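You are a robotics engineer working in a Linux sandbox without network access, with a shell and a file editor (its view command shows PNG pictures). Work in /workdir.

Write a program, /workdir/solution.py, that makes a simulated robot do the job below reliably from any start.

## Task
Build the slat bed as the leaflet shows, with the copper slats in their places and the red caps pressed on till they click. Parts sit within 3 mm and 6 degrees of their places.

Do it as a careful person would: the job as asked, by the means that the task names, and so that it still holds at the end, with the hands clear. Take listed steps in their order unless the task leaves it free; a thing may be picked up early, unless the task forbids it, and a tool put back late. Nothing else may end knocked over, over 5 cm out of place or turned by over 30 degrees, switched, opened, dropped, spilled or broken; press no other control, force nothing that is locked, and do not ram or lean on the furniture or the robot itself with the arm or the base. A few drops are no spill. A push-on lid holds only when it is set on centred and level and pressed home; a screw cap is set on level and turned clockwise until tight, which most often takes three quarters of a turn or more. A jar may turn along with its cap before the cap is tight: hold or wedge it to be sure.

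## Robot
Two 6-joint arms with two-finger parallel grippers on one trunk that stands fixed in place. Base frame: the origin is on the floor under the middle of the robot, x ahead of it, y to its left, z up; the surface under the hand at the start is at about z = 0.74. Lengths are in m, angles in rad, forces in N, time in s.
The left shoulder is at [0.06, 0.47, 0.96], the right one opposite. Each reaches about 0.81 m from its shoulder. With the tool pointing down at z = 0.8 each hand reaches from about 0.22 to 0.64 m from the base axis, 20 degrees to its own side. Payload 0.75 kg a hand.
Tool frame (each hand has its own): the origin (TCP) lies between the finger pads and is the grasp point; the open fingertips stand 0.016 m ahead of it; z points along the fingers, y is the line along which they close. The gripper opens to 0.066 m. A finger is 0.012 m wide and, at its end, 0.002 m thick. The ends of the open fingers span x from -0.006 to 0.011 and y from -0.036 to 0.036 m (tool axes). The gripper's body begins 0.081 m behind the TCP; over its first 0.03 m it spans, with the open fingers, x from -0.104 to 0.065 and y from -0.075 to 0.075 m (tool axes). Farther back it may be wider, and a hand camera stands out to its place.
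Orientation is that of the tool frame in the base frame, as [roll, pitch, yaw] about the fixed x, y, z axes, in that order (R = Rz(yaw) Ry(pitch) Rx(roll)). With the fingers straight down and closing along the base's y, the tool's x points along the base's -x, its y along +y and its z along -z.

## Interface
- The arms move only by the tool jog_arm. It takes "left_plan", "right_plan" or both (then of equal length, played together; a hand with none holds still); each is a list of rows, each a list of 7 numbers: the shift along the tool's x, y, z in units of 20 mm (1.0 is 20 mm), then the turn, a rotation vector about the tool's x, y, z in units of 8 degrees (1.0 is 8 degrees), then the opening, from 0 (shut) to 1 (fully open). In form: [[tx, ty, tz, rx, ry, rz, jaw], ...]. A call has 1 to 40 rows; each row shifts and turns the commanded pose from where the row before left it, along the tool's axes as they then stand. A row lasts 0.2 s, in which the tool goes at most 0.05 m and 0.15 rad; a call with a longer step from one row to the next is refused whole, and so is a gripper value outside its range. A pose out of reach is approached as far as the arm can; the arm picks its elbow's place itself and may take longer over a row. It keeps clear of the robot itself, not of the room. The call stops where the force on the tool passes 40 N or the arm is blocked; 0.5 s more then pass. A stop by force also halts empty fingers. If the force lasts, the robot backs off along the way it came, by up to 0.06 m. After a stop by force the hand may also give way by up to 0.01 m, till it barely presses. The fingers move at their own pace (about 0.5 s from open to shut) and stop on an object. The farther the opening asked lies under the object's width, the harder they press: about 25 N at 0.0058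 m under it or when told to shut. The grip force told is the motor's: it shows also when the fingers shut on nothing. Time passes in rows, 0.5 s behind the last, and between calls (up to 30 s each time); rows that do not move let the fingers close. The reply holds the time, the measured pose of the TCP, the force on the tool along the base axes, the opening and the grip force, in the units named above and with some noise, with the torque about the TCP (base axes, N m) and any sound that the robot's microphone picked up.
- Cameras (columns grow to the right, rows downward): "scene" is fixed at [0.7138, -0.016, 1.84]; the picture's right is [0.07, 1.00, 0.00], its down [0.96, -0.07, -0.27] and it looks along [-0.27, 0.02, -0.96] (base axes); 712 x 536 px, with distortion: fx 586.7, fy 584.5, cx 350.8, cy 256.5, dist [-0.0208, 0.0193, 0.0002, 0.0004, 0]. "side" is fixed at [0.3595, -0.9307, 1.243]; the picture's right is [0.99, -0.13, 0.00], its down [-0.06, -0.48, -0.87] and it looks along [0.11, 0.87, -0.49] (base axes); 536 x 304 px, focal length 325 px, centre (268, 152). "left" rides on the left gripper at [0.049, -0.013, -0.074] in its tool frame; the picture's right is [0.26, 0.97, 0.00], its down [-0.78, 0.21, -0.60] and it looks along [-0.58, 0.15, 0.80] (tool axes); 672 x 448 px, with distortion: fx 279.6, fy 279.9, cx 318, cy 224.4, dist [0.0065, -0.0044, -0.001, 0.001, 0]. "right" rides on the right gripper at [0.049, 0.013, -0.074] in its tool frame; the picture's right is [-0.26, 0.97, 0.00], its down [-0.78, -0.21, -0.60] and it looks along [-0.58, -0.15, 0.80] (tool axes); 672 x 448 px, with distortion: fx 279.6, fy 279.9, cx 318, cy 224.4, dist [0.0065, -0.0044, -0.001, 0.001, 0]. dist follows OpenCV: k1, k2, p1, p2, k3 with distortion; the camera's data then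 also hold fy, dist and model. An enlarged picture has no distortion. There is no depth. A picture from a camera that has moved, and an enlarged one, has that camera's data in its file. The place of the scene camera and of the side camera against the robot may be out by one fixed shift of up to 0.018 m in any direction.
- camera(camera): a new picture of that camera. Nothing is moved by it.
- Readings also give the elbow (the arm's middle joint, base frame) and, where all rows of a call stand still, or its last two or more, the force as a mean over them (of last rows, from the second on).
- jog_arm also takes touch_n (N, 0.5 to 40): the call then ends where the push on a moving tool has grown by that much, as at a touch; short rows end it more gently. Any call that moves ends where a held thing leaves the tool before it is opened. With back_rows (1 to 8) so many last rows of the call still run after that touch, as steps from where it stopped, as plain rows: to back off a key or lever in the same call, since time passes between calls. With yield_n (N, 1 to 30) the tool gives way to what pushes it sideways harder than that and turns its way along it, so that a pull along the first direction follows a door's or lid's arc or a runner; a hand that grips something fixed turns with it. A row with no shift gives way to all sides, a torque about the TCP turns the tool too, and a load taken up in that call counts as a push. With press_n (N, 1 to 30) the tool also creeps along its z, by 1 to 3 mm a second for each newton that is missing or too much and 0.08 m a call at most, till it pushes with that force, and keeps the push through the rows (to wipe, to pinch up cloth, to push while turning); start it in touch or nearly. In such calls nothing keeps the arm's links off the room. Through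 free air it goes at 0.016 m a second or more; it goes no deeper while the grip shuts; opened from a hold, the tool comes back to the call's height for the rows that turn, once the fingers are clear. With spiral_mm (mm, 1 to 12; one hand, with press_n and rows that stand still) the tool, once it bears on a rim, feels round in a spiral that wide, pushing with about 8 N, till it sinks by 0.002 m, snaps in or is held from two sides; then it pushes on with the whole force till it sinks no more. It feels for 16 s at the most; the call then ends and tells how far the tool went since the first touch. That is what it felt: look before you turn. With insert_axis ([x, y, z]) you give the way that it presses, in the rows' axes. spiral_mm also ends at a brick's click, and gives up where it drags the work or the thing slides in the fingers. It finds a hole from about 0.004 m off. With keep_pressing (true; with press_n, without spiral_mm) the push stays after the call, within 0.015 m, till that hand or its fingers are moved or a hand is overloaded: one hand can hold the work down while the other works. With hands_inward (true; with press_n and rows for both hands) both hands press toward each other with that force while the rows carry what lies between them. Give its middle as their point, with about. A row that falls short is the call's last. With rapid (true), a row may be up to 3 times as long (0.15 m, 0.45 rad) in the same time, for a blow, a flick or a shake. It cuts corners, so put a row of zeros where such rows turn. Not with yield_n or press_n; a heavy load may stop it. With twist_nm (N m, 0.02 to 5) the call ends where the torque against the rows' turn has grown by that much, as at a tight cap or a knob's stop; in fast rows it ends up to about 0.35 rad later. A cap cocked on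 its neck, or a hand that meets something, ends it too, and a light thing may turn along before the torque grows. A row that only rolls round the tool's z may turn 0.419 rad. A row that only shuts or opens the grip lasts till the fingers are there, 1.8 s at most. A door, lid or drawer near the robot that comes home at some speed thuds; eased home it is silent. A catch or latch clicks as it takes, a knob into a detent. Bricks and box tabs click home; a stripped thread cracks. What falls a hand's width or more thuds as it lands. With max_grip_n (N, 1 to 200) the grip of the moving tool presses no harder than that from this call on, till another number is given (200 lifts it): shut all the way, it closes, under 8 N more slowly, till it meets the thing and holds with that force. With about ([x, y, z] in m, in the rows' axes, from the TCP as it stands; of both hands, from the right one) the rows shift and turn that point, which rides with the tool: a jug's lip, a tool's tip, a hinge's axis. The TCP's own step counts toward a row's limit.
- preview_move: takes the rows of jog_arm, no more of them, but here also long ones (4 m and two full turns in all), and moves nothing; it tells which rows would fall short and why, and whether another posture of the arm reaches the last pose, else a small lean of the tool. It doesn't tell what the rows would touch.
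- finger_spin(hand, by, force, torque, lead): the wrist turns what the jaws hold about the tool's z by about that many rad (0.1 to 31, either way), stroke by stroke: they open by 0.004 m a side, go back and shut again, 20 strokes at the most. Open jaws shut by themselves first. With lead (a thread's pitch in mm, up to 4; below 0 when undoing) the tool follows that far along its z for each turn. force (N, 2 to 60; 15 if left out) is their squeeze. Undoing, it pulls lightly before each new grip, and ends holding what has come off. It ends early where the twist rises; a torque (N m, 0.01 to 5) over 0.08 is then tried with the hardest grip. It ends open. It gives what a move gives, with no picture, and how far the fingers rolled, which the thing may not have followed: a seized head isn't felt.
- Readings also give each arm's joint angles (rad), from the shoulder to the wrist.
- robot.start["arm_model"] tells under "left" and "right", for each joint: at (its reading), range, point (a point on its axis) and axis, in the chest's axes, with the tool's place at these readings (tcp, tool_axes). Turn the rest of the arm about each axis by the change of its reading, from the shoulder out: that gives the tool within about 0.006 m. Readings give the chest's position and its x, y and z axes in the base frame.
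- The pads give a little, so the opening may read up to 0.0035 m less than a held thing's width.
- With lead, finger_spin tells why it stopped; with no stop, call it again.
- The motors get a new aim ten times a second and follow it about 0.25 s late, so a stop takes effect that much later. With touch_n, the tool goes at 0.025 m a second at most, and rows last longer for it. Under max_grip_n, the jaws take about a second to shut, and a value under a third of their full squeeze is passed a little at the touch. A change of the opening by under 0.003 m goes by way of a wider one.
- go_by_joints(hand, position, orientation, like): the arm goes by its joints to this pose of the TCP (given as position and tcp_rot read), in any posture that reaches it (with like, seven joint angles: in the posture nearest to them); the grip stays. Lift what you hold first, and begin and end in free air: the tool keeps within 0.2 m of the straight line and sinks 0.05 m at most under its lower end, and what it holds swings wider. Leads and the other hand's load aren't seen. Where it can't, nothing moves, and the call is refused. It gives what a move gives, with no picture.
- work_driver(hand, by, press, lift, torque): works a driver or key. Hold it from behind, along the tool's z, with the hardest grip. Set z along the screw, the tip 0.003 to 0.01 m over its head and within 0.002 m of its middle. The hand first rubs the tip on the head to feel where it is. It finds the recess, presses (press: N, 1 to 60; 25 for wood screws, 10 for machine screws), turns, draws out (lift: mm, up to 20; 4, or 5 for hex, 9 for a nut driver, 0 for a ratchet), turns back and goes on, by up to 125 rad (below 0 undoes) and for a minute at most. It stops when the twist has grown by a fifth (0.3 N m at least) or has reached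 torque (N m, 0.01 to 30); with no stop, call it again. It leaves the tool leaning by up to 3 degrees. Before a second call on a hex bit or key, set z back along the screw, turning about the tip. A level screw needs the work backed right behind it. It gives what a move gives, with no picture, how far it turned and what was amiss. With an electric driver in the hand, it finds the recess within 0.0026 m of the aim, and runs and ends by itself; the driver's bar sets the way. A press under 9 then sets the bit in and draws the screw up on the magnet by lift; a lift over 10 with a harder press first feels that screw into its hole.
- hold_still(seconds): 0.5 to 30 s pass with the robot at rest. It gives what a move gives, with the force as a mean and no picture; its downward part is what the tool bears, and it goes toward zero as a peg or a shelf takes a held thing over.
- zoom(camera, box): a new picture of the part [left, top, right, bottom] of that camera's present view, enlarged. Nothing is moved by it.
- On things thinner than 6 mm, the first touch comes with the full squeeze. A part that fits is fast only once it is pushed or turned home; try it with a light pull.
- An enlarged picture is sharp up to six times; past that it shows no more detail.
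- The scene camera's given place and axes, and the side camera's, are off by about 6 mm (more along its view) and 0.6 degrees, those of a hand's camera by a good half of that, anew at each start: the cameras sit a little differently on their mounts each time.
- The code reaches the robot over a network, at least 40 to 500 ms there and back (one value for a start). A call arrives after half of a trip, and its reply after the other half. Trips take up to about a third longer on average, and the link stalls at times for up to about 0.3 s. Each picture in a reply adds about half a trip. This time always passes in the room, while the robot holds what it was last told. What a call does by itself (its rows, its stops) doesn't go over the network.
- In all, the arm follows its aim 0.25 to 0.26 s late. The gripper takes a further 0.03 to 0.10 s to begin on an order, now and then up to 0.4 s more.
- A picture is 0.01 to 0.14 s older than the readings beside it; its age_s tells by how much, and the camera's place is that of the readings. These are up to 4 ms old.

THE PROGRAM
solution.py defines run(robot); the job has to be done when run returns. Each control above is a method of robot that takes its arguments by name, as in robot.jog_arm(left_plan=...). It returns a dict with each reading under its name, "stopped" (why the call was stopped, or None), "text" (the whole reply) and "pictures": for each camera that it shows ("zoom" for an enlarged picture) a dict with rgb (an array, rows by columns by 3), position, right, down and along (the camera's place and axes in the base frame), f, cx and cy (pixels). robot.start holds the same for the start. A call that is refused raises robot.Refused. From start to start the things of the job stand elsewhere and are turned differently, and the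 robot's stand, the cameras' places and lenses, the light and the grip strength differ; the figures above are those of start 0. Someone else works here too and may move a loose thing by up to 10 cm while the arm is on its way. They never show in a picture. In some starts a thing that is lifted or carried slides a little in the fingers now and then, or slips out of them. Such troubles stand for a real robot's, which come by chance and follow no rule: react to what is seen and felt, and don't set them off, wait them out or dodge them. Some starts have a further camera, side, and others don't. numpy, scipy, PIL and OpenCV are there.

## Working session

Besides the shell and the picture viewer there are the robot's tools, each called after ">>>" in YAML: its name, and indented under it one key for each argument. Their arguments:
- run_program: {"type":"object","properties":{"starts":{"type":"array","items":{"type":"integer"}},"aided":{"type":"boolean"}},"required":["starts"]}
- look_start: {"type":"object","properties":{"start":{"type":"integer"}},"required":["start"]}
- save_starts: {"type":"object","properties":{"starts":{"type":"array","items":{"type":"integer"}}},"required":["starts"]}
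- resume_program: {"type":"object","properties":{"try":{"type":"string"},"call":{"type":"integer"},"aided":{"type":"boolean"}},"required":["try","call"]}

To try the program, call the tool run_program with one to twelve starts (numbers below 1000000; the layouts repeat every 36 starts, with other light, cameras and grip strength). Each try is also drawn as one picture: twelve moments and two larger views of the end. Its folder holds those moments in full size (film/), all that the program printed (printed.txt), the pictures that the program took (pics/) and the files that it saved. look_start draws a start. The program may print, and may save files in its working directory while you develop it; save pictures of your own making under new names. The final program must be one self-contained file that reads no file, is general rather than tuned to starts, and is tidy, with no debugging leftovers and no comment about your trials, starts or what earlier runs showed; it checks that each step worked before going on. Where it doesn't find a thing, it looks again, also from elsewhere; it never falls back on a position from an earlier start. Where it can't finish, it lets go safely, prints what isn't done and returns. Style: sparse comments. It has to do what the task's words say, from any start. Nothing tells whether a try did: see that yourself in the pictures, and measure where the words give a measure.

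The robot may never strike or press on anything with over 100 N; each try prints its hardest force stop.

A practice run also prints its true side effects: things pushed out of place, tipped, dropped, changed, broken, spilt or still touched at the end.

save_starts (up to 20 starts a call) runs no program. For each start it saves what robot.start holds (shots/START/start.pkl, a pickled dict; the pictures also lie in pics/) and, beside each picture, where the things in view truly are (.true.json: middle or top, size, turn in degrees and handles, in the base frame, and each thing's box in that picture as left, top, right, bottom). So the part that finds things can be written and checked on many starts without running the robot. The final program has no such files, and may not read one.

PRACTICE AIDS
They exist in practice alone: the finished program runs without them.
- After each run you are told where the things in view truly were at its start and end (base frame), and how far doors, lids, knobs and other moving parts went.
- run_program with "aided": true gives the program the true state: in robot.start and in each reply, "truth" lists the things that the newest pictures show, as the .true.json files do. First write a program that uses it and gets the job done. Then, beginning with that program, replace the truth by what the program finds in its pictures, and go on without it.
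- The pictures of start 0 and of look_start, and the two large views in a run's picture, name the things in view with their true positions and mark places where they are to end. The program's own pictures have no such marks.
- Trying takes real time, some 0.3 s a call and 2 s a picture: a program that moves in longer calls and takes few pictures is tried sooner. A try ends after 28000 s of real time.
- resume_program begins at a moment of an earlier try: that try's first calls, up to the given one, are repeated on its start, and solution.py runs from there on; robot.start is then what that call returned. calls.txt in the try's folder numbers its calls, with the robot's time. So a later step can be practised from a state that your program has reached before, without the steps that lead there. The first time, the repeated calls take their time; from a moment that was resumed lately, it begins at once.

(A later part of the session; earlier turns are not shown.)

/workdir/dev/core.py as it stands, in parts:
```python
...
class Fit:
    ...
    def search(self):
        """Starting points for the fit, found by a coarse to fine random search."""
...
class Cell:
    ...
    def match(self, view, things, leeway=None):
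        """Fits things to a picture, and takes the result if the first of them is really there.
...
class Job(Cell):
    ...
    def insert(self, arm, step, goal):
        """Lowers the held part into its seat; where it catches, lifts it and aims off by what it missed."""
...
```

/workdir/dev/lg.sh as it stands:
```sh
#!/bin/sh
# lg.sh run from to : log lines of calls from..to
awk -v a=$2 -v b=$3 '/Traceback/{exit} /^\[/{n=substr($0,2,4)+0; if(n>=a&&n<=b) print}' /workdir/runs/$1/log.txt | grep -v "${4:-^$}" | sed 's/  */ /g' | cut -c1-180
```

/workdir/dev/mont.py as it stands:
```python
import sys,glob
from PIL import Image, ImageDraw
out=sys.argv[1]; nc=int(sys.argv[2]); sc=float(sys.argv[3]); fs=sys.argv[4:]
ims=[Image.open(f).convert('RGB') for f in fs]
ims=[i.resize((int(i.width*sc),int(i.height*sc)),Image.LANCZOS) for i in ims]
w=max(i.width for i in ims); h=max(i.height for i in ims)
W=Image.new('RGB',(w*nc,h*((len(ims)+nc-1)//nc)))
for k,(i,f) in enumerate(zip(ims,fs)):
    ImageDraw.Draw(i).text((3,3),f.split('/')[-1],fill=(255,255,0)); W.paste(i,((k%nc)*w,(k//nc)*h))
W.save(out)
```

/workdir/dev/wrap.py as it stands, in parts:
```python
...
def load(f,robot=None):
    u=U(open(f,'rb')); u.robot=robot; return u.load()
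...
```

```bash
cd /workdir; ls runs | tail -9; for s in 50 54 58 71 37; do echo "== $s"; grep -E "fasten|heard" runs/023_start$s/log.txt | sed 's/  */ /g' | cut -c1-150 | grep -v "\] *fasten" ; done
```

```text
022_start0
023_start36
023_start37
023_start40
023_start50
023_start54
023_start58
023_start67
023_start71
== 50
[ 519] . jog l n5 F[-8.2 6.3 11.7] o0.1 heard: snap
[ 524] -> fasten (True, array([ 0.2, -0.2, 1.4]))
[ 550] . jog l n5 F[-4.8 3.8 11.7] o0.0 heard: snap
[ 556] -> fasten (True, array([ 0.3, -0.3, 2.3]))
[ 576] . jog r n5 F[ 2.9 0.9 11.4] o0.0 heard: snap
[ 581] -> fasten (True, array([-0.4, -0.2, 1.5]))
[ 601] . jog r n5 F[3.3 1.7 8. ] o0.0 heard: snap
[ 606] -> fasten (True, array([ 0. , -0.3, 1.6]))
== 54
[ 444] . jog l n5 F[-12.9 10.4 15. ] o0.0 heard: snap
[ 449] -> fasten (True, array([0.1, 0.2, 1.5]))
[ 475] . jog l n5 F[-2.1 2.6 14.4] o0.0 heard: snap
[ 481] -> fasten (True, array([-0.2, -0.2, 1.9]))
[ 513] . jog r n5 F[-7.5 -4.7 12.4] o0.0 heard: snap
[ 518] -> fasten (True, array([0.4, 0.3, 1.4]))
[ 537] . jog r n5 F[-1.2 -1.7 9.6] o0.1 heard: snap
[ 542] -> fasten (True, array([-0.1, -0.1, 1.4]))
== 58
[ 420] . jog r n5 F[ 1.5 0.1 13. ] o0.0 heard: snap
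[ 425] -> fasten (True, array([ 0.2, -0.6, 1.7]))
[ 437] . jog r n4 F[ 1.3 0.6 10. ] o14.9 heard: snap err [-0.1 0. 2.6]
[ 443] -> fasten (True, array([-0.4, 0. , 2.1]))
[ 466] . jog r n5 F[ 1.9 3.3 14.6] o0.3 heard: snap
[ 471] -> fasten (True, array([ 0.1, -0.4, 1.7]))
[ 492] . jog r n5 F[ 1.9 1.4 12.9] o0.3 heard: snap
[ 498] -> fasten (True, array([ 0.5, -0.2, -0.3]))
== 71
[ 464] . jog r n5 F[-12.3 -8.2 13.9] o0.0 heard: snap
[ 469] -> fasten (True, array([ 0.3, -0.1, 1.3]))
[ 490] . jog r n5 F[-1.6 -1.8 13.5] o0.2 heard: snap
[ 495] -> fasten (True, array([-0.1, -0.4, 1.5]))
[ 518] . jog r n5 F[ 1.1 -0.3 12.7] o0.0 heard: snap
[ 523] -> fasten (True, array([-0.2, -0. , 1.6]))
[ 534] . jog r n4 F[-0.3 -1.6 8.6] o14.2 heard: snap err [-0.6 -0.5 1.1]
[ 539] -> fasten (True, array([-0.2, -0.2, 1.8]))
== 37
[ 456] . jog l n5 F[ 2.2 -0.3 13.5] o0.1 heard: snap
[ 462] -> fasten (True, array([0.5, 0.2, 2.8]))
[ 488] . jog l n5 F[-3.5 4.4 10.4] o0.1 heard: snap
[ 494] -> fasten (True, array([ 0.3, -0.2, 1. ]))
[ 549] . jog r n5 F[-0.2 -0.6 12.8] o0.0 heard: snap
[ 555] -> fasten (True, array([ 0.4, -0.4, 1.5]))
```

View /workdir/runs/023_start71/film.png

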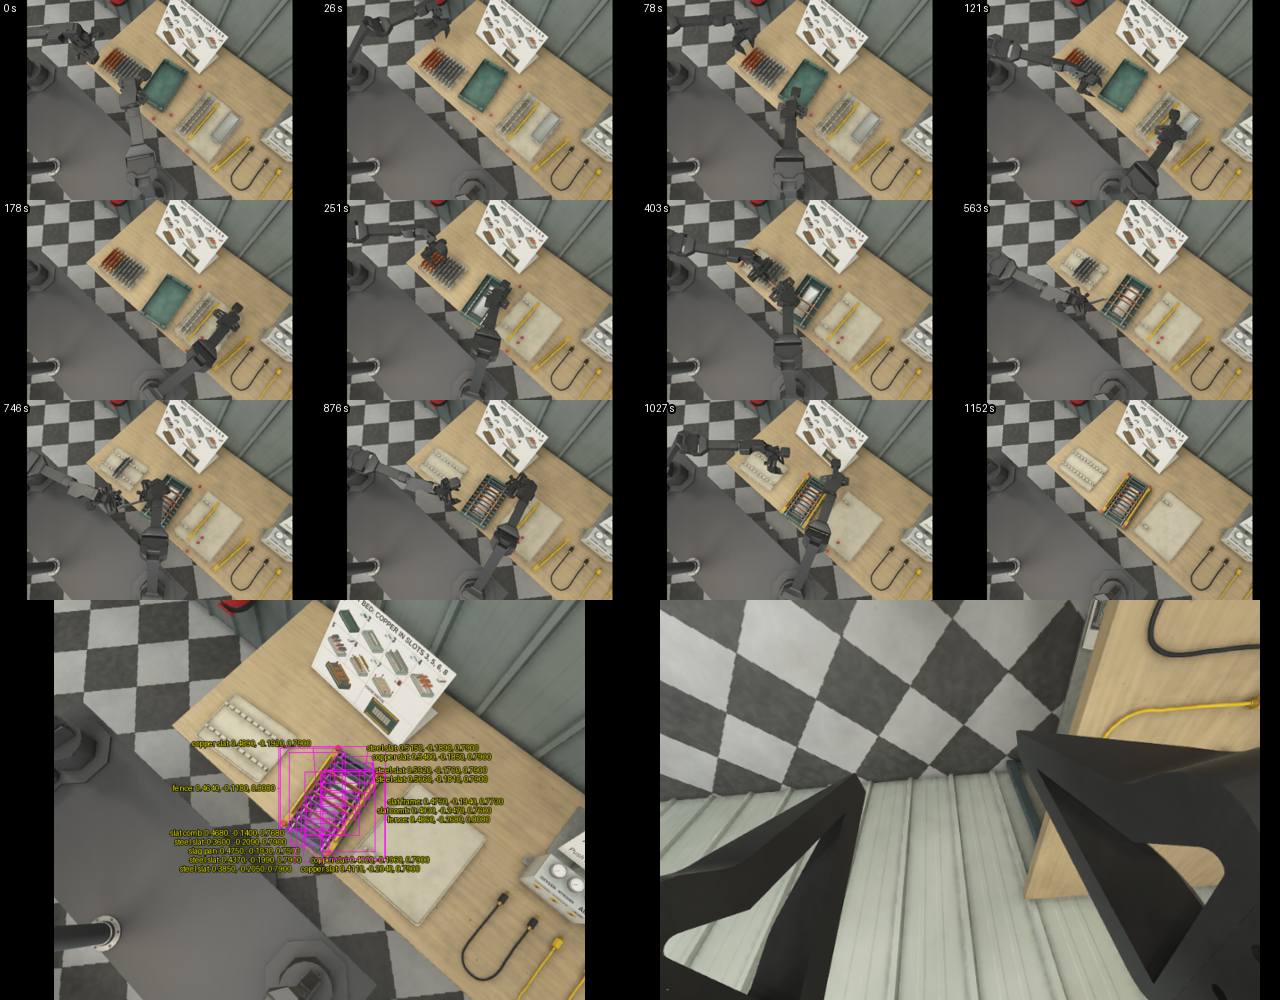

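```bash
cd /workdir; sh dev/lg.sh 023_start54 430 450 | cut -c1-150; ls runs/023_start54/f | grep jpg | sed -n '/^04[34]/p' | tr '\n' ' '
```

```text
[ 430] fit 0430_186 right f1008 cap:0.77/21 fr:0.68/24 co:0.00/0 co:0.00/0 fe:0.00/0 fe:0.73/156 z2=4 d [-0.9 0.6 0.7] (555.0 47.8 818.5 | -26.1 t0.2)
[ 431] fit 0431_187 left f280 cap:0.53/27 fr:0.57/108 co:0.67/45 co:0.00/0 fe:0.00/0 fe:0.75/115 z2=5 d [ 0.1 -0.4 0.2] (555.1 47.4 818.8 | -26.1 t0.7
[ 431] fit 0431_188 left f280 cap:0.78/24 fr:0.57/108 co:0.67/45 co:0.00/0 fe:0.00/0 fe:0.75/115 z2=4 d [ 1.7 -0.9 -0.7] (556.7 46.9 817.9 | -26.1 t1.
[ 432] fit 0432_189 scene f3441 cap:0.00/0 fr:0.87/50 co:0.71/41 co:0.00/0 fe:0.00/0 fe:0.94/94 z2=1 d [ 0. 0. -0.] (556.7 46.9 817.9 | -26.1 t1.9) 0.
[ 432] -> inspect (-143.9 77.0 77.8 | 59.9 t2.0) doubt 0.54
[ 433] . jog l n7 F[ 0.4 -0.5 3.4] o15.0 err [0.7 0.2 2.2]
[ 433] inspect left cap
[ 434] fit 0434_190 right f1000 cap:0.76/22 fr:0.73/4 co:0.00/0 co:0.00/0 fe:0.00/0 fe:0.76/156 z2=2 d [-1.5 0.8 1. ] (555.0 46.8 802.2 | -26.1 t1.2) 
[ 435] fit 0435_191 left f280 cap:0.68/24 fr:0.54/106 co:0.69/49 co:0.00/0 fe:0.00/0 fe:0.77/68 z2=3 d [ 0. -0.3 0. ] (555.1 46.5 802.3 | -26.1 t0.7) 
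[ 435] -> inspect (-143.6 75.4 62.2 | 59.9 t0.6) doubt 0.17
[ 436] . jog l n5 F[ 2.2 -2.7 8.4] o15.0 err [ 1.1 -1. 4.2]
[ 436] miss [ 1.2 -1. 4.2] [1.6 4.2]
[ 436] release left 
[ 437] . jog l n4 F[-1.3 2.5 -0.9] o26.0 
[ 438] . jog l n11 F[ 1.6 -2.2 -5.3] o26.0 err [-0.8 -0.8 -1.9]
[ 439] . jog l n4 F[ 1. -1.1 -4.5] o65.8 
[ 439] inspect left cap
[ 440] fit 0440_192 right f1001 cap:0.77/34 fr:0.00/0 co:0.00/0 co:0.00/0 fe:0.00/0 fe:0.75/153 z2=2 d [-0.2 2.5 -0.7] (556.2 47.9 796.0 | -26.3 t1.2)
[ 441] fit 0441_193 left f280 cap:0.74/32 fr:0.59/68 co:0.70/45 co:0.00/0 fe:0.00/0 fe:0.80/114 z2=6 d [-0.5 -1.7 0.8] (555.7 46.2 796.7 | -26.4 t1.2)
[ 441] -> inspect (-143.2 76.0 56.7 | 59.6 t1.2) doubt 0.24
[ 441] fasten cap (-143.0 76.0 53.9 | 60.0 t0.0)
[ 441] press cap (-143.0 76.0 53.9 | 60.0 t0.0)
[ 442] . jog l n9 F[-8.8 7.6 -2.3] o0.0 err [-1.3 0.3 -2.7]
[ 443] . jog l n11 F[-0.1 0.6 5.8] o0.0 err [-1.3 0.5 1.6]
[ 444] . jog l n5 F[-12.9 10.4 15. ] o0.0 heard: snap
[ 445] . jog l n5 F[ 2.1 -3.1 7.3] o0.0 
[ 446] . jog l n12 F[ 13.8 -12.5 -1.6] o0.0 err [-0.1 0.4 -0.7]
[ 447] . jog l n4 F[ 12.9 -11.9 -1.8] o66.1 
[ 447] inspect left cap
[ 448] fit 0448_194 right f994 cap:0.78/34 fr:0.00/0 co:0.00/0 co:0.00/0 fe:0.00/0 fe:0.75/150 z2=2 d [ 0.6 1.3 -1.8] (556.3 47.5 794.9 | -26.4 t1.3) 
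[ 449] fit 0449_195 left f280 cap:0.75/30 fr:0.78/64 co:0.73/39 co:0.00/0 fe:0.00/0 fe:0.74/90 z2=4 d [-0.4 -1.5 0.6] (555.9 46.0 795.5 | -26.4 t1.0) 
[ 449] -> inspect (-143.1 76.2 55.4 | 59.6 t1.0) doubt 0.30
[ 449] -> fasten (True, array([0.1, 0.2, 1.5]))
[ 449] fit cap
[ 449] route cap (404.0 35.4 794.1 | -86.0 t0.1)
[ 449] -> route [('right', 4, '0.0')]
[ 449] take right cap (0.0 0.0 0.0 | 120.0 t0.0) 
[ 449] poise right cap (-0.6 1.1 21.0 | -60.0 t10.0)
[ 450] . jog r n14 F[ 2.8 0.7 -3.1] o66.1 err [1.8 0.3 1.4]
0430_186.jpg 0431_187.jpg 0431_188.jpg 0432_189.jpg 0434_190.jpg 0435_191.jpg 0440_192.jpg 0441_193.jpg 0448_194.jpg 0449_195.jpg 
```

```bash
cd /workdir; cat > dev/raw.py <<'E'
"""raw.py out ncols scale pkl[:l,t,r,b]... : the pictures inside fit pickles, without overlay"""
import sys; sys.path.insert(0,'/workdir/dev')
import wrap, cv2, numpy as np
ims=[]
for a in sys.argv[4:]:
    f,*c=a.split(':'); im=cv2.imdecode(np.frombuffer(wrap.load(f)[3],'u1'),1)[...,::-1]
    if c: l,t,r,b=map(int,c[0].split(',')); im=im[t:b,l:r]
    ims.append(cv2.resize(im,None,fx=float(sys.argv[3]),fy=float(sys.argv[3]),interpolation=cv2.INTER_CUBIC if float(sys.argv[3])>1 else cv2.INTER_AREA))
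h,w=(max(i.shape[k] for i in ims) for k in(0,1)); n=int(sys.argv[2]); out=np.zeros((-(-len(ims)//n)*h,n*w,3),'u1')
for k,i in enumerate(ims): out[k//n*h:k//n*h+i.shape[0],k%n*w:k%n*w+i.shape[1]]=i
cv2.imwrite(sys.argv[1],out)
E
d=runs/023_start54/f; python dev/raw.py v/a.png 2 1 $d/0440_192.pkl $d/0448_194.pkl; python dev/mont.py v/b.png 2 1 $d/0440_192.jpg $d/0448_194.jpg; python - <<'E'
import cv2,numpy as np
a,b=cv2.imread('/workdir/v/a.png'),cv2.imread('/workdir/v/b.png'); cv2.imwrite('/workdir/v/a.png',np.vstack([a[100:350],b[100:350,:a.shape[1]]]))
E
```

```text
(no output)
```

View /workdir/v/a.png

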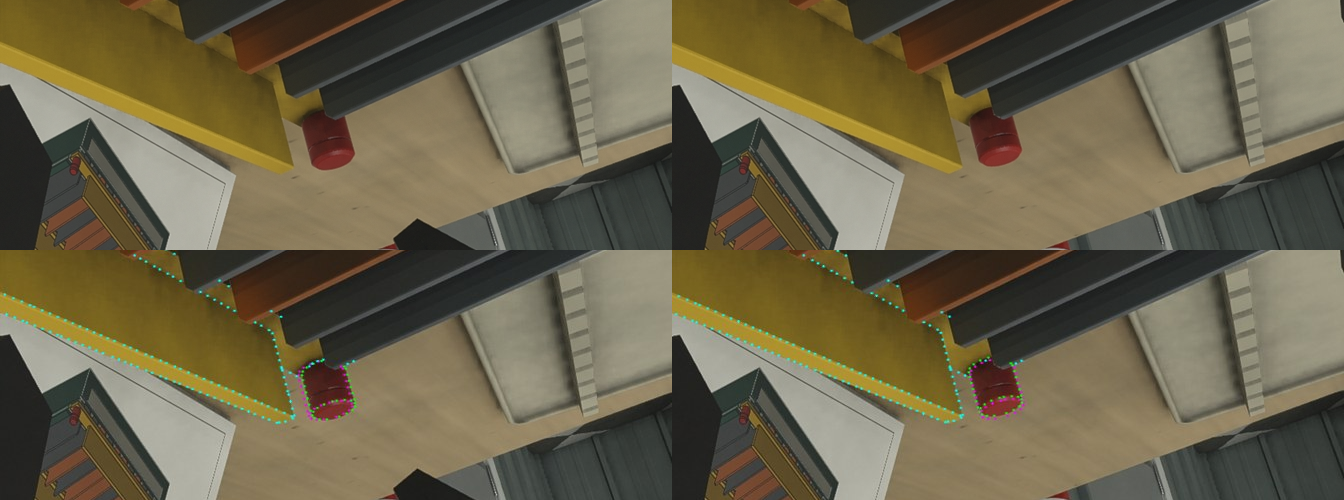

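```bash
cd /workdir; for s in 50 54 58 71; do grep -B4 -E "\-> fasten" runs/023_start$s/log.txt | grep -E "fit .* (left|right) f(9|1[0-9])[0-9][0-9] " | awk -v s=$s '{for(i=1;i<=NF;i++) if($i=="fit") print "runs/023_start" s "/f/" $(i+1) ".pkl:236,124,436,324"}'; done > v/list.txt; wc -l v/list.txt; python dev/raw.py v/a.png 5 1.4 $(head -15 v/list.txt)
```

```text
10 v/list.txt
```

View /workdir/v/a.png

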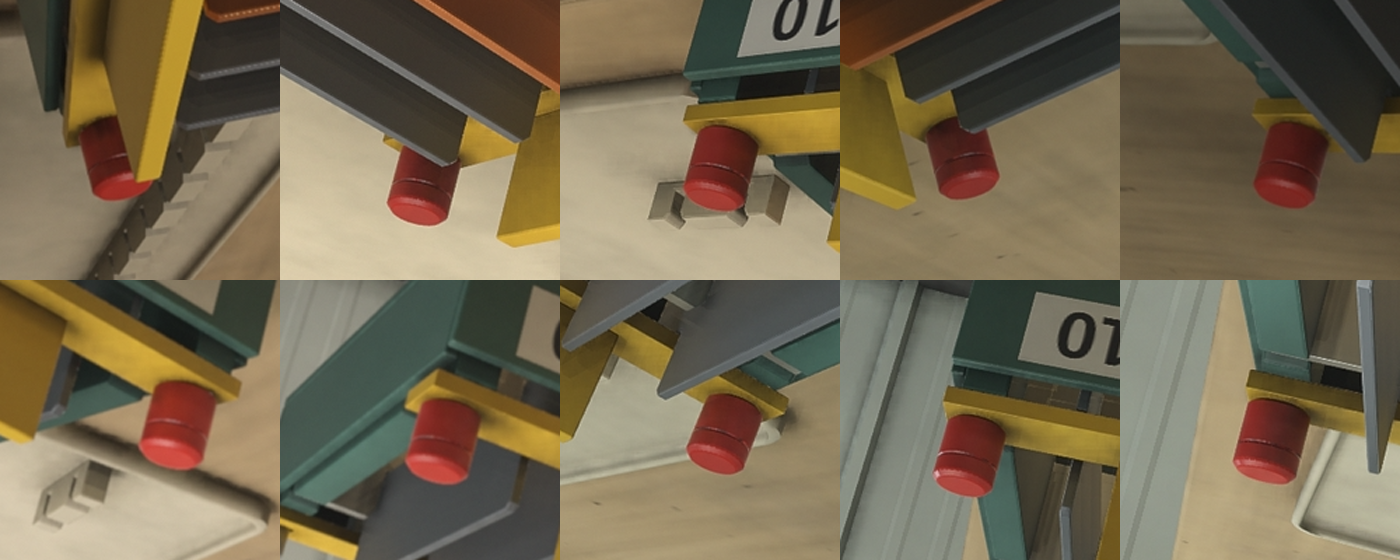

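```bash
cd /workdir; sh dev/lg.sh 023_start36 114 136 | cut -c1-170; echo; sh dev/lg.sh 023_start67 36 59 | cut -c1-170
```

```text
[ 114] . jog l n21 F[-9. 2.3 -0.2] o65.6 err [-0.7 0.2 -0.3]
[ 115] fit 0115_052 left f280 copper slat:0.78/117 ra:0.65/59 st:0.81/113 co:0.88/127 z2=1 d [-0. 0.3 0. ] (470.6 363.9 749.0 | -0.4 t0.1) 0.1s
[ 115] grasp left copper slat slat (3.0 0.0 34.5 | -180.0 t0.0)
[ 116] . jog l n14 F[ 1.9 -1.1 4.5] o15.8 err [ 1.7 -0.5 1. ]
[ 116] miss [ 1.7 -0.5 1. ] [1.8 1. ]
[ 117] . jog l n4 F[ 3.8 -1.3 7.3] o2.3 
[ 117] insert left copper slat (-65.0 0.0 29.6 | -90.0 t0.0)
[ 118] . jog r n40 F[ 0.9 -7.2 2.6] o65.9 
[ 119] . jog r n5 F[ 1.6 -8. 1.7] o65.9 err [ 0.3 -0.9 -0.6]
[ 120] . jog l n31 F[ 1.8 -4.1 1.1] o2.3 err [ 0.5 -0.4 -2.5]
[ 120] watch right copper slat 
[ 121] . jog r n40 F[0. 1.6 3.7] o65.9 
[ 122] . jog r n13 F[-0.1 -0.7 2.8] o65.9 err [-0.2 -0.1 0.4]
[ 122] inspect left copper slat
[ 123] fit 0123_053 right f715 copper slat:0.83/187 fr:0.78/408 co:0.74/183 co:0.81/136 z2=8 d [ 0.9 2. -3.1] (364.2 -25.9 792.9 | -51.6 t1.2) 0.2s
[ 124] fit 0124_054 left f280 copper slat:0.81/72 fr:0.77/176 co:0.73/201 co:0.88/16 z2=15 d [ 0.7 -0.5 0.2] (364.9 -26.4 793.1 | -51.6 t1.2) 0.2s
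[ 124] -> inspect (-62.2 1.7 52.3 | -89.8 t1.1) doubt 0.33
[ 125] . jog l n7 F[0. 0.4 5.4] o2.3 err [-0.3 -0.9 2.4]
[ 125] inspect left copper slat
[ 126] fit 0126_055 right f720 copper slat:0.82/175 fr:0.76/497 co:0.72/218 co:0.81/123 z2=6 d [ 1. -1.1 0. ] (364.4 -31.7 778.8 | -52.1 t3.2) 0.2s
[ 127] fit 0127_056 left f280 copper slat:0.82/70 fr:0.74/163 co:0.74/184 co:0.89/7 z2=2 d [ 0.2 0.1 -0.1] (364.7 -31.5 778.7 | -52.1 t3.2) 0.1s
[ 127] -> inspect (-65.5 -2.2 37.9 | -90.3 t3.3) doubt 0.28
[ 128] . jog l n8 F[-8.6 15.1 -1. ] o2.3 err [-1.6 1.1 -3.4]
[ 128] inspect left copper slat
[ 129] fit 0129_057 right f702 copper slat:0.82/171 fr:0.80/391 co:0.75/178 co:0.81/142 z2=3 d [-0.2 0.5 -0.5] (360.6 -26.8 798.8 | -51.6 t1.1) 0.2s
[ 130] fit 0130_058 left f280 copper slat:0.84/70 fr:0.79/189 co:0.69/232 co:0.87/9 z2=4 d [ 0.3 0.1 -0.1] (360.9 -26.8 798.7 | -51.7 t1.2) 0.1s
[ 130] -> inspect (-65.5 4.1 57.8 | -90.0 t1.3) doubt 0.27
[ 130] TROUBLE the left hand cannot reach [ 0.4 -0. 0.8]
[ 130] recover
[ 131] . jog r n40 F[ 1.7 -2.1 -3.8] o65.9 
[ 132] . jog r n13 F[ 0.3 0.4 -4.7] o65.9 err [0.1 0.1 1.2]
[ 133] . jog l n40 F[5. 9.7 1.2] o2.3 
[ 134] . jog l n15 F[0.7 7.6 1.1] o2.3 err [-0.5 0.6 -0.5]
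[ 135] fit 0135_059 scene f1422 frame:0.87/580 co:0.85/223 co:0.86/224 pa:0.80/278 z2=2 d [ 0. -0.1 -0.1] (414.7 10.6 740.8 | 38.2 t0.2) 0.1s
[ 135] fit copper slat
[ 135] route copper slat (363.8 -29.7 770.4 | 128.2 t0.2)
[ 135] -> route [('left', 33, '0.0')]
[ 135] insert left copper slat (-65.0 -0.0 29.6 | -90.0 t0.0)
[ 135] TROUBLE the left hand cannot reach [ 0.4 -0. 0.9]
[ 135] recover
[ 136] fit 0136_060 scene f1424 frame:0.87/580 co:0.85/223 co:0.86/224 pa:0.81/278 z2=1 d [ 0. -0. -0.] (414.8 10.6 740.7 | 38.2 t0.2) 0.1s
[ 136] fit copper slat
[ 136] route copper slat (363.8 -29.7 770.3 | 128.2 t0.2)
[ 136] -> route [('left', 33, '0.0')]
[ 136] insert left copper slat (-65.0 0.0 29.6 | -90.0 t0.0)
[ 136] TROUBLE the left hand cannot reach [ 0.4 -0. 0.9]
[ 136] recover

[ 36] . jog r n18 F[ 7.1 0.3 -2.7] o65.8 err [0.9 0.2 0.5]
[ 37] fit 0037_020 right f280 frame:0.82/178 tr:0.79/196 co:0.64/161 co:0.60/120 fe:0.93/111 fe:0.93/94 z2=2 d [-0. 0. 0.] (518.8 -252.9 740.1 | -88.7 t0.0) 0.1s
[ 37] place_frame
[ 37] frame_goal
[ 37] -> frame_goal False
[ 37] fit pan
[ 37] route pan (518.8 -252.9 747.0 | -88.7 t0.0)
[ 37] -> route [('right', 43, '0.0')]
[ 37] take right pan (0.0 0.0 0.0 | 0.0 t0.0) 
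[ 37] poise right pan (3.0 35.8 21.0 | -180.0 t0.0)
[ 38] . jog r n19 F[-6.3 5.4 1. ] o65.8 err [0.5 0.1 0.7]
[ 39] fit 0039_021 right f280 pan:0.68/221 z2=1 d [-0.5 -0.2 -0.1] (381.2 -776.8 739.9 | -2.1 t0.0) 0.1s
[ 39] grasp right pan pan (3.0 35.8 21.0 | -180.0 t0.0)
[ 40] . jog r n15 F[ 0.9 -0.1 3.7] o21.6 err [ 1.6 -1.2 1.3]
[ 40] miss [ 1.7 -1.2 1.1] [2.1 1.1]
[ 41] . jog r n4 F[ 1.5 -0.5 5.5] o2.3 
[ 41] insert right pan (0.0 0.0 6.9 | 180.0 t0.0)
[ 42] . jog r n40 F[1.8 0.9 0.8] o2.3 err [ 0.2 -0.1 -0.3]
[ 42] watch left pan 
[ 43] . jog l n22 F[-2.3 8.4 0.3] o65.8 err [ 1.7 0.9 -1.2]
[ 43] inspect right pan
[ 44] fit 0044_022 left f1044 pan:0.66/247 fr:0.69/329 z2=7 d [-0.7 -0. 0.5] (517.1 -253.5 760.0 | 91.1 t0.7) 0.2s
[ 45] fit 0045_023 right f280 pan:0.82/112 fr:0.76/102 z2=8 d [-0.1 0.1 -0.3] (516.9 -253.4 759.7 | 91.1 t1.0) 0.1s
[ 45] -> inspect (1.2 -0.6 19.6 | 179.8 t0.9) doubt 0.39
[ 46] . jog r n7 F[ 0.7 -0.1 1.2] o2.3 err [ 0.7 -0.4 0.8]
[ 46] inspect right pan
[ 47] fit 0047_024 left f1054 pan:0.65/242 fr:0.70/345 z2=1 d [ 0. -0.1 0.1] (518.2 -252.8 748.0 | 91.1 t0.3) 0.1s
[ 47] fit 0047_025 left f1054 pan:0.65/242 fr:0.70/345 z2=1 d [ 0. -0.1 0.1] (518.2 -252.8 748.0 | 91.1 t0.3) 0.1s
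[ 47] fit 0047_026 left f1054 pan:0.65/242 fr:0.70/345 z2=1 d [ 0.1 -0.1 0.1] (518.3 -252.9 748.0 | 91.0 t0.3) 0.1s
[ 48] fit 0048_027 right f280 pan:0.86/112 fr:0.70/96 z2=2 d [ 0.2 -0.1 -0.2] (518.4 -252.9 747.8 | 91.1 t0.2) 0.1s
[ 48] -> inspect (0.8 0.9 7.7 | 179.8 t0.2) doubt 0.32
[ 48] miss [0. 0. 2.3] [0. 2.3]
[ 48] release right 
[ 49] . jog r n4 F[3.3 2.2 2.1] o12.6 
[ 50] . jog r n13 F[ 0.9 0.1 -6.3] o12.6 err [ 1.3 0.1 -1. ]
[ 51] . jog r n4 F[ 4.7 2.1 -3.7] o65.6 
[ 51] inspect right pan
[ 52] fit 0052_028 left f1053 pan:0.76/314 fr:0.73/473 z2=4 d [-2.2 1.1 -0. ] (516.2 -251.8 747.8 | 91.3 t0.1) 0.1s
[ 53] fit 0053_029 right f280 pan:0.64/222 fr:0.89/324 z2=4 d [ 1.3 -0.7 -0.8] (517.4 -252.6 747.0 | 91.0 t0.1) 0.0s
[ 53] fit 0053_030 right f280 pan:0.76/184 fr:0.89/323 z2=6 d [ 3.4 3.5 -6. ] (519.5 -248.4 741.8 | 91.1 t1.8) 0.1s
[ 54] fit 0054_031 scene f3112 pan:0.61/58 fr:0.91/89 z2=12 d [ 0. -1.3 -0.3] (519.6 -249.7 741.5 | 91.6 t1.5) 0.1s
[ 54] fit 0054_032 scene f3112 pan:0.66/58 fr:0.92/90 z2=1 d [ 0.1 -3.3 -0.4] (519.7 -251.6 741.4 | 91.2 t1.0) 0.1s
[ 54] fit 0054_033 scene f3112 pan:0.67/58 fr:0.92/90 z2=1 d [ 2.2 -3.4 -1. ] (521.8 -251.8 740.8 | 90.6 t3.5) 0.1s
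[ 54] -> inspect (-2.5 2.3 1.4 | -179.6 t1.5) doubt 0.47
[ 54] TROUBLE the pan does not sit right
[ 54] recover
[ 55] . jog l n40 F[3.9 7.3 0.4] o65.8 
[ 56] . jog l n15 F[1.4 7.1 1. ] o65.8 err [-0.4 1.4 1. ]
[ 57] . jog r n40 F[ 1.1 -7.1 1.8] o65.6 err [ 0.7 -1.7 -0.4]
[ 58] fit 0058_034 scene f2174 frame:0.80/787 pa:0.57/254 z2=2 d [0.1 0.1 0. ] (517.4 -252.2 740.1 | -88.7 t0.1) 0.0s
[ 59] fit 0059_035 scene f3296 pan:0.68/291 z2=9 d [ 0. -0.2 0.1] (519.4 -249.8 741.8 | 91.5 t1.4) 0.1s
[ 59] fit pan
[ 59] route pan (517.4 -252.3 747.0 | -88.7 t0.1)
[ 59] -> route None
[ 59] TROUBLE no way to take the pan to its place
[ 59] recover
```

```bash
cd /workdir; d=runs/023_start67/f; python dev/raw.py v/a.png 2 1 $d/0052_028.pkl $d/0053_029.pkl; python dev/mont.py v/b.png 2 1 $d/0052_028.jpg $d/0053_030.jpg; python - <<'E'
import cv2,numpy as np
a,b=cv2.imread('/workdir/v/a.png'),cv2.imread('/workdir/v/b.png'); cv2.imwrite('/workdir/v/a.png',np.vstack([a,b[:,:a.shape[1]]]))
E
sh dev/lg.sh 023_start40 85 160 ' fit 0\|inspect right\|inspect left' | cut -c1-120
```

```text
[ 87] -> inspect (3.7 1.2 41.2 | 0.0 t1.1) doubt 0.25
[ 88] . jog r n8 F[3.6 6.4 4.1] o2.5 err [-0.4 -0.2 -1.3]
[ 91] -> inspect (1.6 -0.6 -9.2 | 0.4 t0.1) doubt 0.82
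[ 92] . jog r n9 F[ 5.5 9.6 -7.3] o2.5 err [ 0.3 1. -1.6]
[ 95] -> inspect (0.7 1.0 34.1 | 0.1 t0.4) doubt 0.24
[ 96] . jog r n8 F[ -5.7 -10. 2.8] o2.5 err [-2.2 -0.8 -0.8]
[ 99] -> inspect (-2.7 -1.0 -8.4 | -0.5 t0.4) doubt 0.77
[ 100] . jog r n9 F[ 8.5 15.2 -6.1] o2.5 err [-0.5 1.5 0.7]
[ 103] -> inspect (3.7 1.7 36.0 | 0.1 t0.6) doubt 0.24
[ 104] . jog r n8 F[-2.9 -5.6 2.8] o2.5 err [-0.3 -1.5 -0.6]
[ 107] -> inspect (2.7 -0.9 5.4 | 0.4 t0.5) doubt 0.24
[ 108] . jog r n7 F[-0.3 -1.2 -6.5] o2.5 err [ 0.3 -0.2 1.8]
[ 110] -> inspect (0.6 1.7 25.2 | -0.1 t0.4) doubt 0.25
[ 111] . jog r n7 F[ -8.1 -14.6 2.1] o2.5 err [-0.9 -0.4 0.7]
[ 114] -> inspect (-0.7 0.4 -9.0 | -0.3 t0.7) doubt 0.79
[ 114] miss [ 0. 0. -14.4] [ 0. 14.4]
[ 115] . jog r n9 F[ 0.4 1.4 -7.3] o2.5 err [-1. 0.6 -0.5]
[ 118] -> inspect (3.0 0.8 34.9 | 0.1 t0.9) doubt 0.24
[ 119] . jog r n8 F[1.5 1.8 1.4] o2.5 err [-0.7 -0.3 -0.3]
[ 122] -> inspect (0.6 0.4 -8.1 | 0.2 t0.3) doubt 0.81
[ 122] miss [ 0. 0. -13.5] [ 0. 13.5]
[ 123] . jog r n9 F[ 4. 6.9 -7.4] o2.5 err [ 0.2 1. -1.9]
[ 126] -> inspect (2.5 1.7 24.6 | 0.0 t2.8) doubt 0.54
[ 127] . jog r n7 F[-0.5 -2.4 1. ] o2.5 err [-0.7 -0.4 -1.7]
[ 130] -> inspect (-1.3 -0.6 2.8 | -0.4 t1.2) doubt 0.57
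[ 131] . jog r n8 F[ 1. 2.2 -7.5] o2.5 err [-0.1 -0.3 -2.5]
[ 133] -> inspect (0.9 1.7 31.1 | 0.3 t0.5) doubt 0.31
[ 134] . jog r n8 F[-5.2 -9.7 3.2] o2.5 err [-0.9 0.5 0.8]
[ 137] -> inspect (1.6 1.1 -8.1 | 0.2 t0.9) doubt 0.82
[ 138] . jog r n9 F[ 9.8 20. -6.7] o2.5 err [-0.9 -0.9 -1.7]
[ 138] TROUBLE the pan does not go in
[ 138] recover
[ 139] . jog l n40 F[0.2 8.1 2.8] o65.9 
[ 140] . jog l n4 F[1.2 6.5 2.6] o65.9 err [-0.3 1. -0.7]
[ 141] . jog r n40 F[ 6.1 -8.6 0.5] o2.5 
[ 142] . jog r n16 F[ 1.3 -7. -0.2] o2.5 err [-0.2 -0.6 -1. ]
[ 143] fit pan
[ 143] route pan (425.9 73.4 745.6 | -10.3 t0.9)
[ 143] -> route [('right', 35, '0.7')]
[ 143] insert right pan (0.0 0.0 6.9 | 0.0 t0.0)
[ 144] . jog r n40 F[ -8.1 -10.7 -3.2] o2.5 
[ 145] . jog r n16 F[0. 1.1 1.1] o2.5 err [-2.6 0.2 -0.4]
[ 145] watch left pan 
[ 146] . jog l n37 F[1.8 0.5 3.5] o65.9 err [0.7 0.9 0.2]
[ 148] -> inspect (-3.4 -3.3 27.8 | 0.4 t4.0) doubt 0.32
[ 149] . jog r n8 F[ -5. -11. 4.6] o2.5 err [-0.8 -1.2 -0. ]
[ 151] -> inspect (-1.0 -1.1 7.0 | 0.1 t0.2) doubt 0.28
[ 151] miss [0. 0. 1.6] [0. 1.6]
[ 151] release right 
[ 152] . jog r n4 F[1.6 3.8 2.7] o12.4 
[ 153] . jog r n13 F[-0.2 0.2 -4.4] o12.4 err [-0.2 -1. 0.1]
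[ 154] . jog r n4 F[ 3.9 9.2 -2.8] o66.1 
[ 156] -> inspect (-0.9 -0.4 7.1 | 0.1 t0.0) doubt 0.32
[ 156] fit comb
[ 156] route comb (435.3 126.4 747.8 | -10.3 t0.9)
[ 156] -> route [('right', 41, '0.1'), ('left', 31, '0.5')]
[ 156] take right comb (0.0 0.0 0.0 | 180.0 t0.0) 
[ 156] poise right comb (-58.2 0.0 32.5 | -0.0 t20.0)
[ 157] . jog r n40 F[ 9.3 7.5 -3. ] o66.1 
[ 158] . jog r n5 F[ 9.4 5.5 -2.4] o66.1 err [0.3 0.5 0.1]
[ 159] grasp right comb comb (-58.2 0.0 32.5 | -0.0 t20.0)
[ 160] . jog r n14 F[-1. -0.6 3.2] o20.0 err [2.7 3.1 2.1]
[ 160] miss [2.7 3.2 2.1] [4.2 2.1]
```

View /workdir/v/a.png

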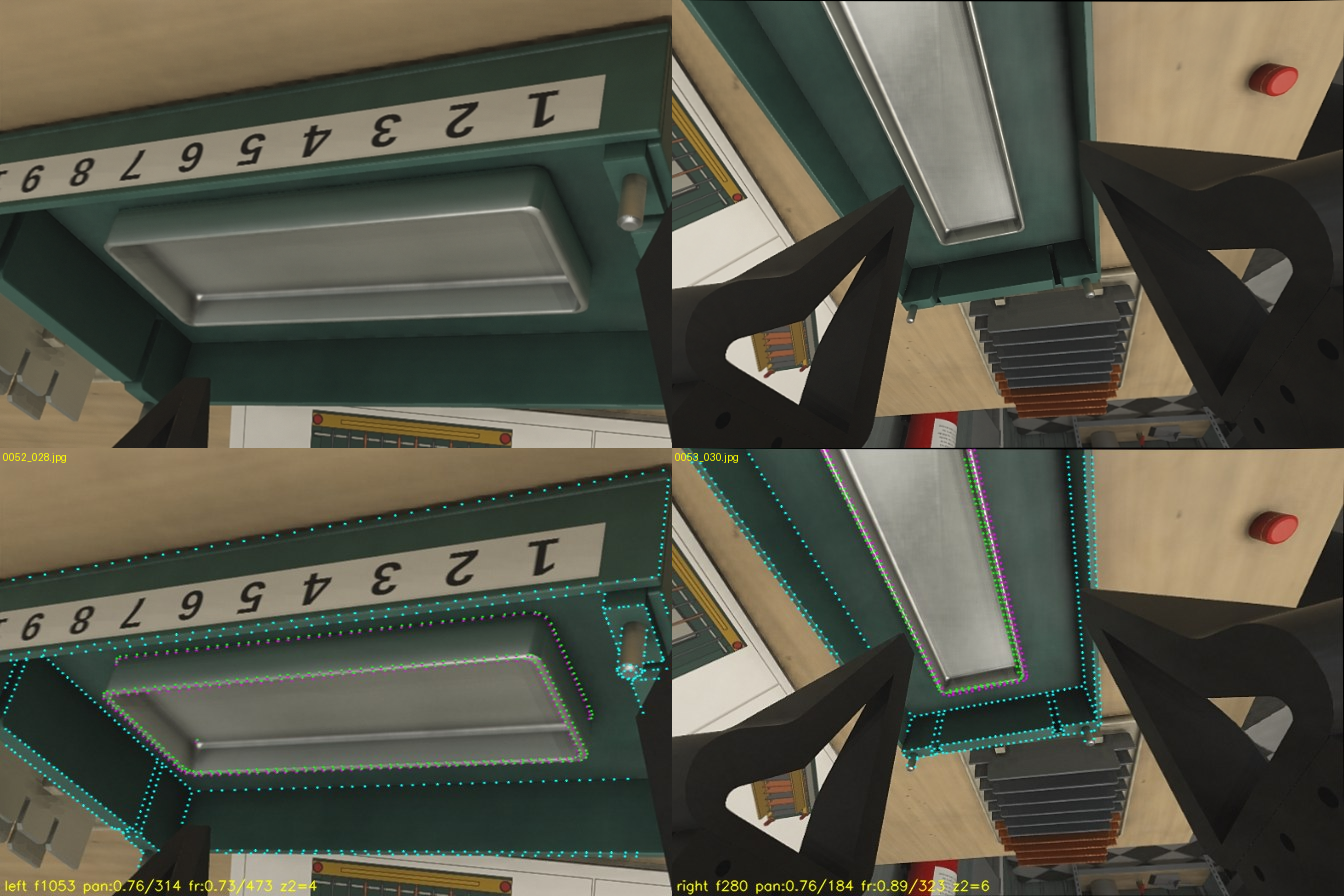

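```bash
cd /workdir; cat > dev/wide.py <<'E'
import re,sys,glob,numpy as np,collections
stat=collections.defaultdict(list)
for f in sorted(glob.glob(f'/workdir/runs/{sys.argv[1]}_start*/log.txt')):
    groups=collections.OrderedDict(); ctx=''
    for l in open(f):
        m=re.match(r'\[ *(\d+)\] +(poise|inspect|recover|locate|calibrate|slide) ',l)
        if m: ctx=m[2]
        m=re.search(r'fit (\d+)_(\d+) (\w+) f(\d+) ([a-z ]+):([\d.]+)/(\d+) .*z2=(\d+) d \[(.*?)\]',l)
        if m: groups.setdefault((m[1],m[5],m[3]+m[4],ctx),[]).append((float(m[6]),int(m[7]),int(m[8]),np.array(m[9].split(),float),m[2]))
    for (n,name,cam,ctx),g in groups.items():
        best=g[0]
        for w in g[1:]:
            if w[0]>max(.55,best[0]+.08): best=w
        if ctx in('poise','inspect'): stat[name.split()[-1]].append(g[0][0]) if g[0][1]>=8 else 0
        if ctx in('poise','inspect') and best[1]>=8 and (np.linalg.norm(best[3])>float(sys.argv[2]) and (best is not g[0] or np.linalg.norm(best[3])>1.6*float(sys.argv[2]))):
            print(f.split('/')[-2][9:],n+'_'+best[4],ctx,name,cam,'%.2f>%.2f/%d'%(g[0][0],best[0],best[1]),'z2',best[2],best[3])
for k,v in stat.items(): print(k,len(v),np.percentile(v,[2,10,25,50,75]).round(2))
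E
python dev/wide.py 023 3.2
```

```text
37 0545_213 inspect cap right280 0.39>0.85/27 z2 3 [-3.2  1.3  2.1]
40 0083_046 inspect pan scene2844 0.63>0.83/102 z2 3 [ -1.    0.5 -15.6]
40 0085_048 inspect pan left1035 0.31>0.79/267 z2 15 [ 0.8 -0.9 17.1]
40 0091_057 inspect pan scene2843 0.64>0.81/103 z2 3 [  1.2  -0.  -14.4]
40 0093_059 inspect pan left1042 0.36>0.80/266 z2 13 [-1.4 -0.5 16.3]
40 0099_069 inspect pan scene2848 0.65>0.83/102 z2 3 [ -1.3   0.3 -13.8]
40 0101_071 inspect pan left1038 0.35>0.80/266 z2 14 [ 0.6 -0.8 15.9]
40 0114_089 inspect pan scene2844 0.65>0.83/102 z2 3 [ -1.    0.2 -14.3]
40 0116_091 inspect pan left1041 0.37>0.80/267 z2 14 [ 1.3 -0.9 16.3]
40 0122_100 inspect pan scene2841 0.64>0.83/102 z2 3 [  1.   -0.1 -13.9]
40 0124_102 inspect pan left1041 0.35>0.81/268 z2 13 [-1.1 -0.3 16.1]
40 0126_106 inspect pan scene2820 0.65>0.78/111 z2 6 [ 2.4 -0.4 -9. ]
40 0128_107 inspect pan left1063 0.83>0.83/271 z2 24 [-2.5 -0.3 10.2]
40 0130_111 inspect pan scene2849 0.61>0.80/110 z2 9 [  0.8  -0.3 -10.3]
40 0132_113 inspect pan left1043 0.46>0.81/269 z2 8 [-0.7  0.1 12.3]
40 0137_120 inspect pan scene2839 0.62>0.80/102 z2 2 [  1.   -0.1 -13.3]
40 0147_123 inspect pan left736 0.24>0.77/284 z2 10 [-1.  -1.2 10.1]
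40 0260_180 poise copper slat scene4350 0.35>0.82/75 z2 27 [10.9 27.6  0.1]
40 0262_182 poise copper slat left280 0.62>0.77/79 z2 5 [0.6 3.9 0.2]
50 0116_044 inspect pan left817 0.70>0.70/209 z2 10 [-0.4 -0.8 -7.4]
50 0138_058 inspect pan scene2568 0.59>0.67/282 z2 2 [-1.3  1.3 -4.1]
54 0243_111 inspect steel slat left280 0.60>0.69/102 z2 4 [-9.  -1.4  9.6]
54 0244_112 inspect steel slat scene2708 0.77>0.77/60 z2 8 [ 8.1  1.3 -6.8]
54 0353_151 inspect steel slat left969 0.65>0.81/116 z2 4 [-2.  -2.1 -3.5]
54 0354_154 inspect steel slat right280 0.53>0.62/114 z2 4 [0.1 3.1 1.6]
54 0460_199 inspect cap right280 0.53>0.77/25 z2 5 [ 0.4  2.2 -2.4]
54 0510_224 inspect cap right280 0.38>0.88/26 z2 3 [-4.5  2.2  1.3]
54 0534_234 inspect cap right280 0.52>0.87/27 z2 2 [-1.9  3.   1.7]
58 0486_259 inspect cap left1444 0.67>0.67/40 z2 15 [-0.9 -5.6  1.6]
58 0487_261 inspect cap right280 0.43>0.80/27 z2 7 [ 0.7  4.9 -1. ]
67 0053_030 inspect pan right280 0.64>0.76/184 z2 6 [ 3.4  3.5 -6. ]
71 0530_226 inspect cap right280 0.39>0.69/21 z2 5 [ 0.7 -0.3 -4.1]
frame 93 [0.68 0.76 0.79 0.83 0.86]
pan 124 [0.35 0.56 0.63 0.7  0.78]
comb 143 [0.6  0.65 0.7  0.75 0.79]
slat 461 [0.57 0.67 0.72 0.78 0.83]
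fence 85 [0.62 0.67 0.75 0.8  0.83]
cap 186 [0.   0.61 0.69 0.76 0.81]
rack 8 [0.7  0.72 0.76 0.78 0.78]
```

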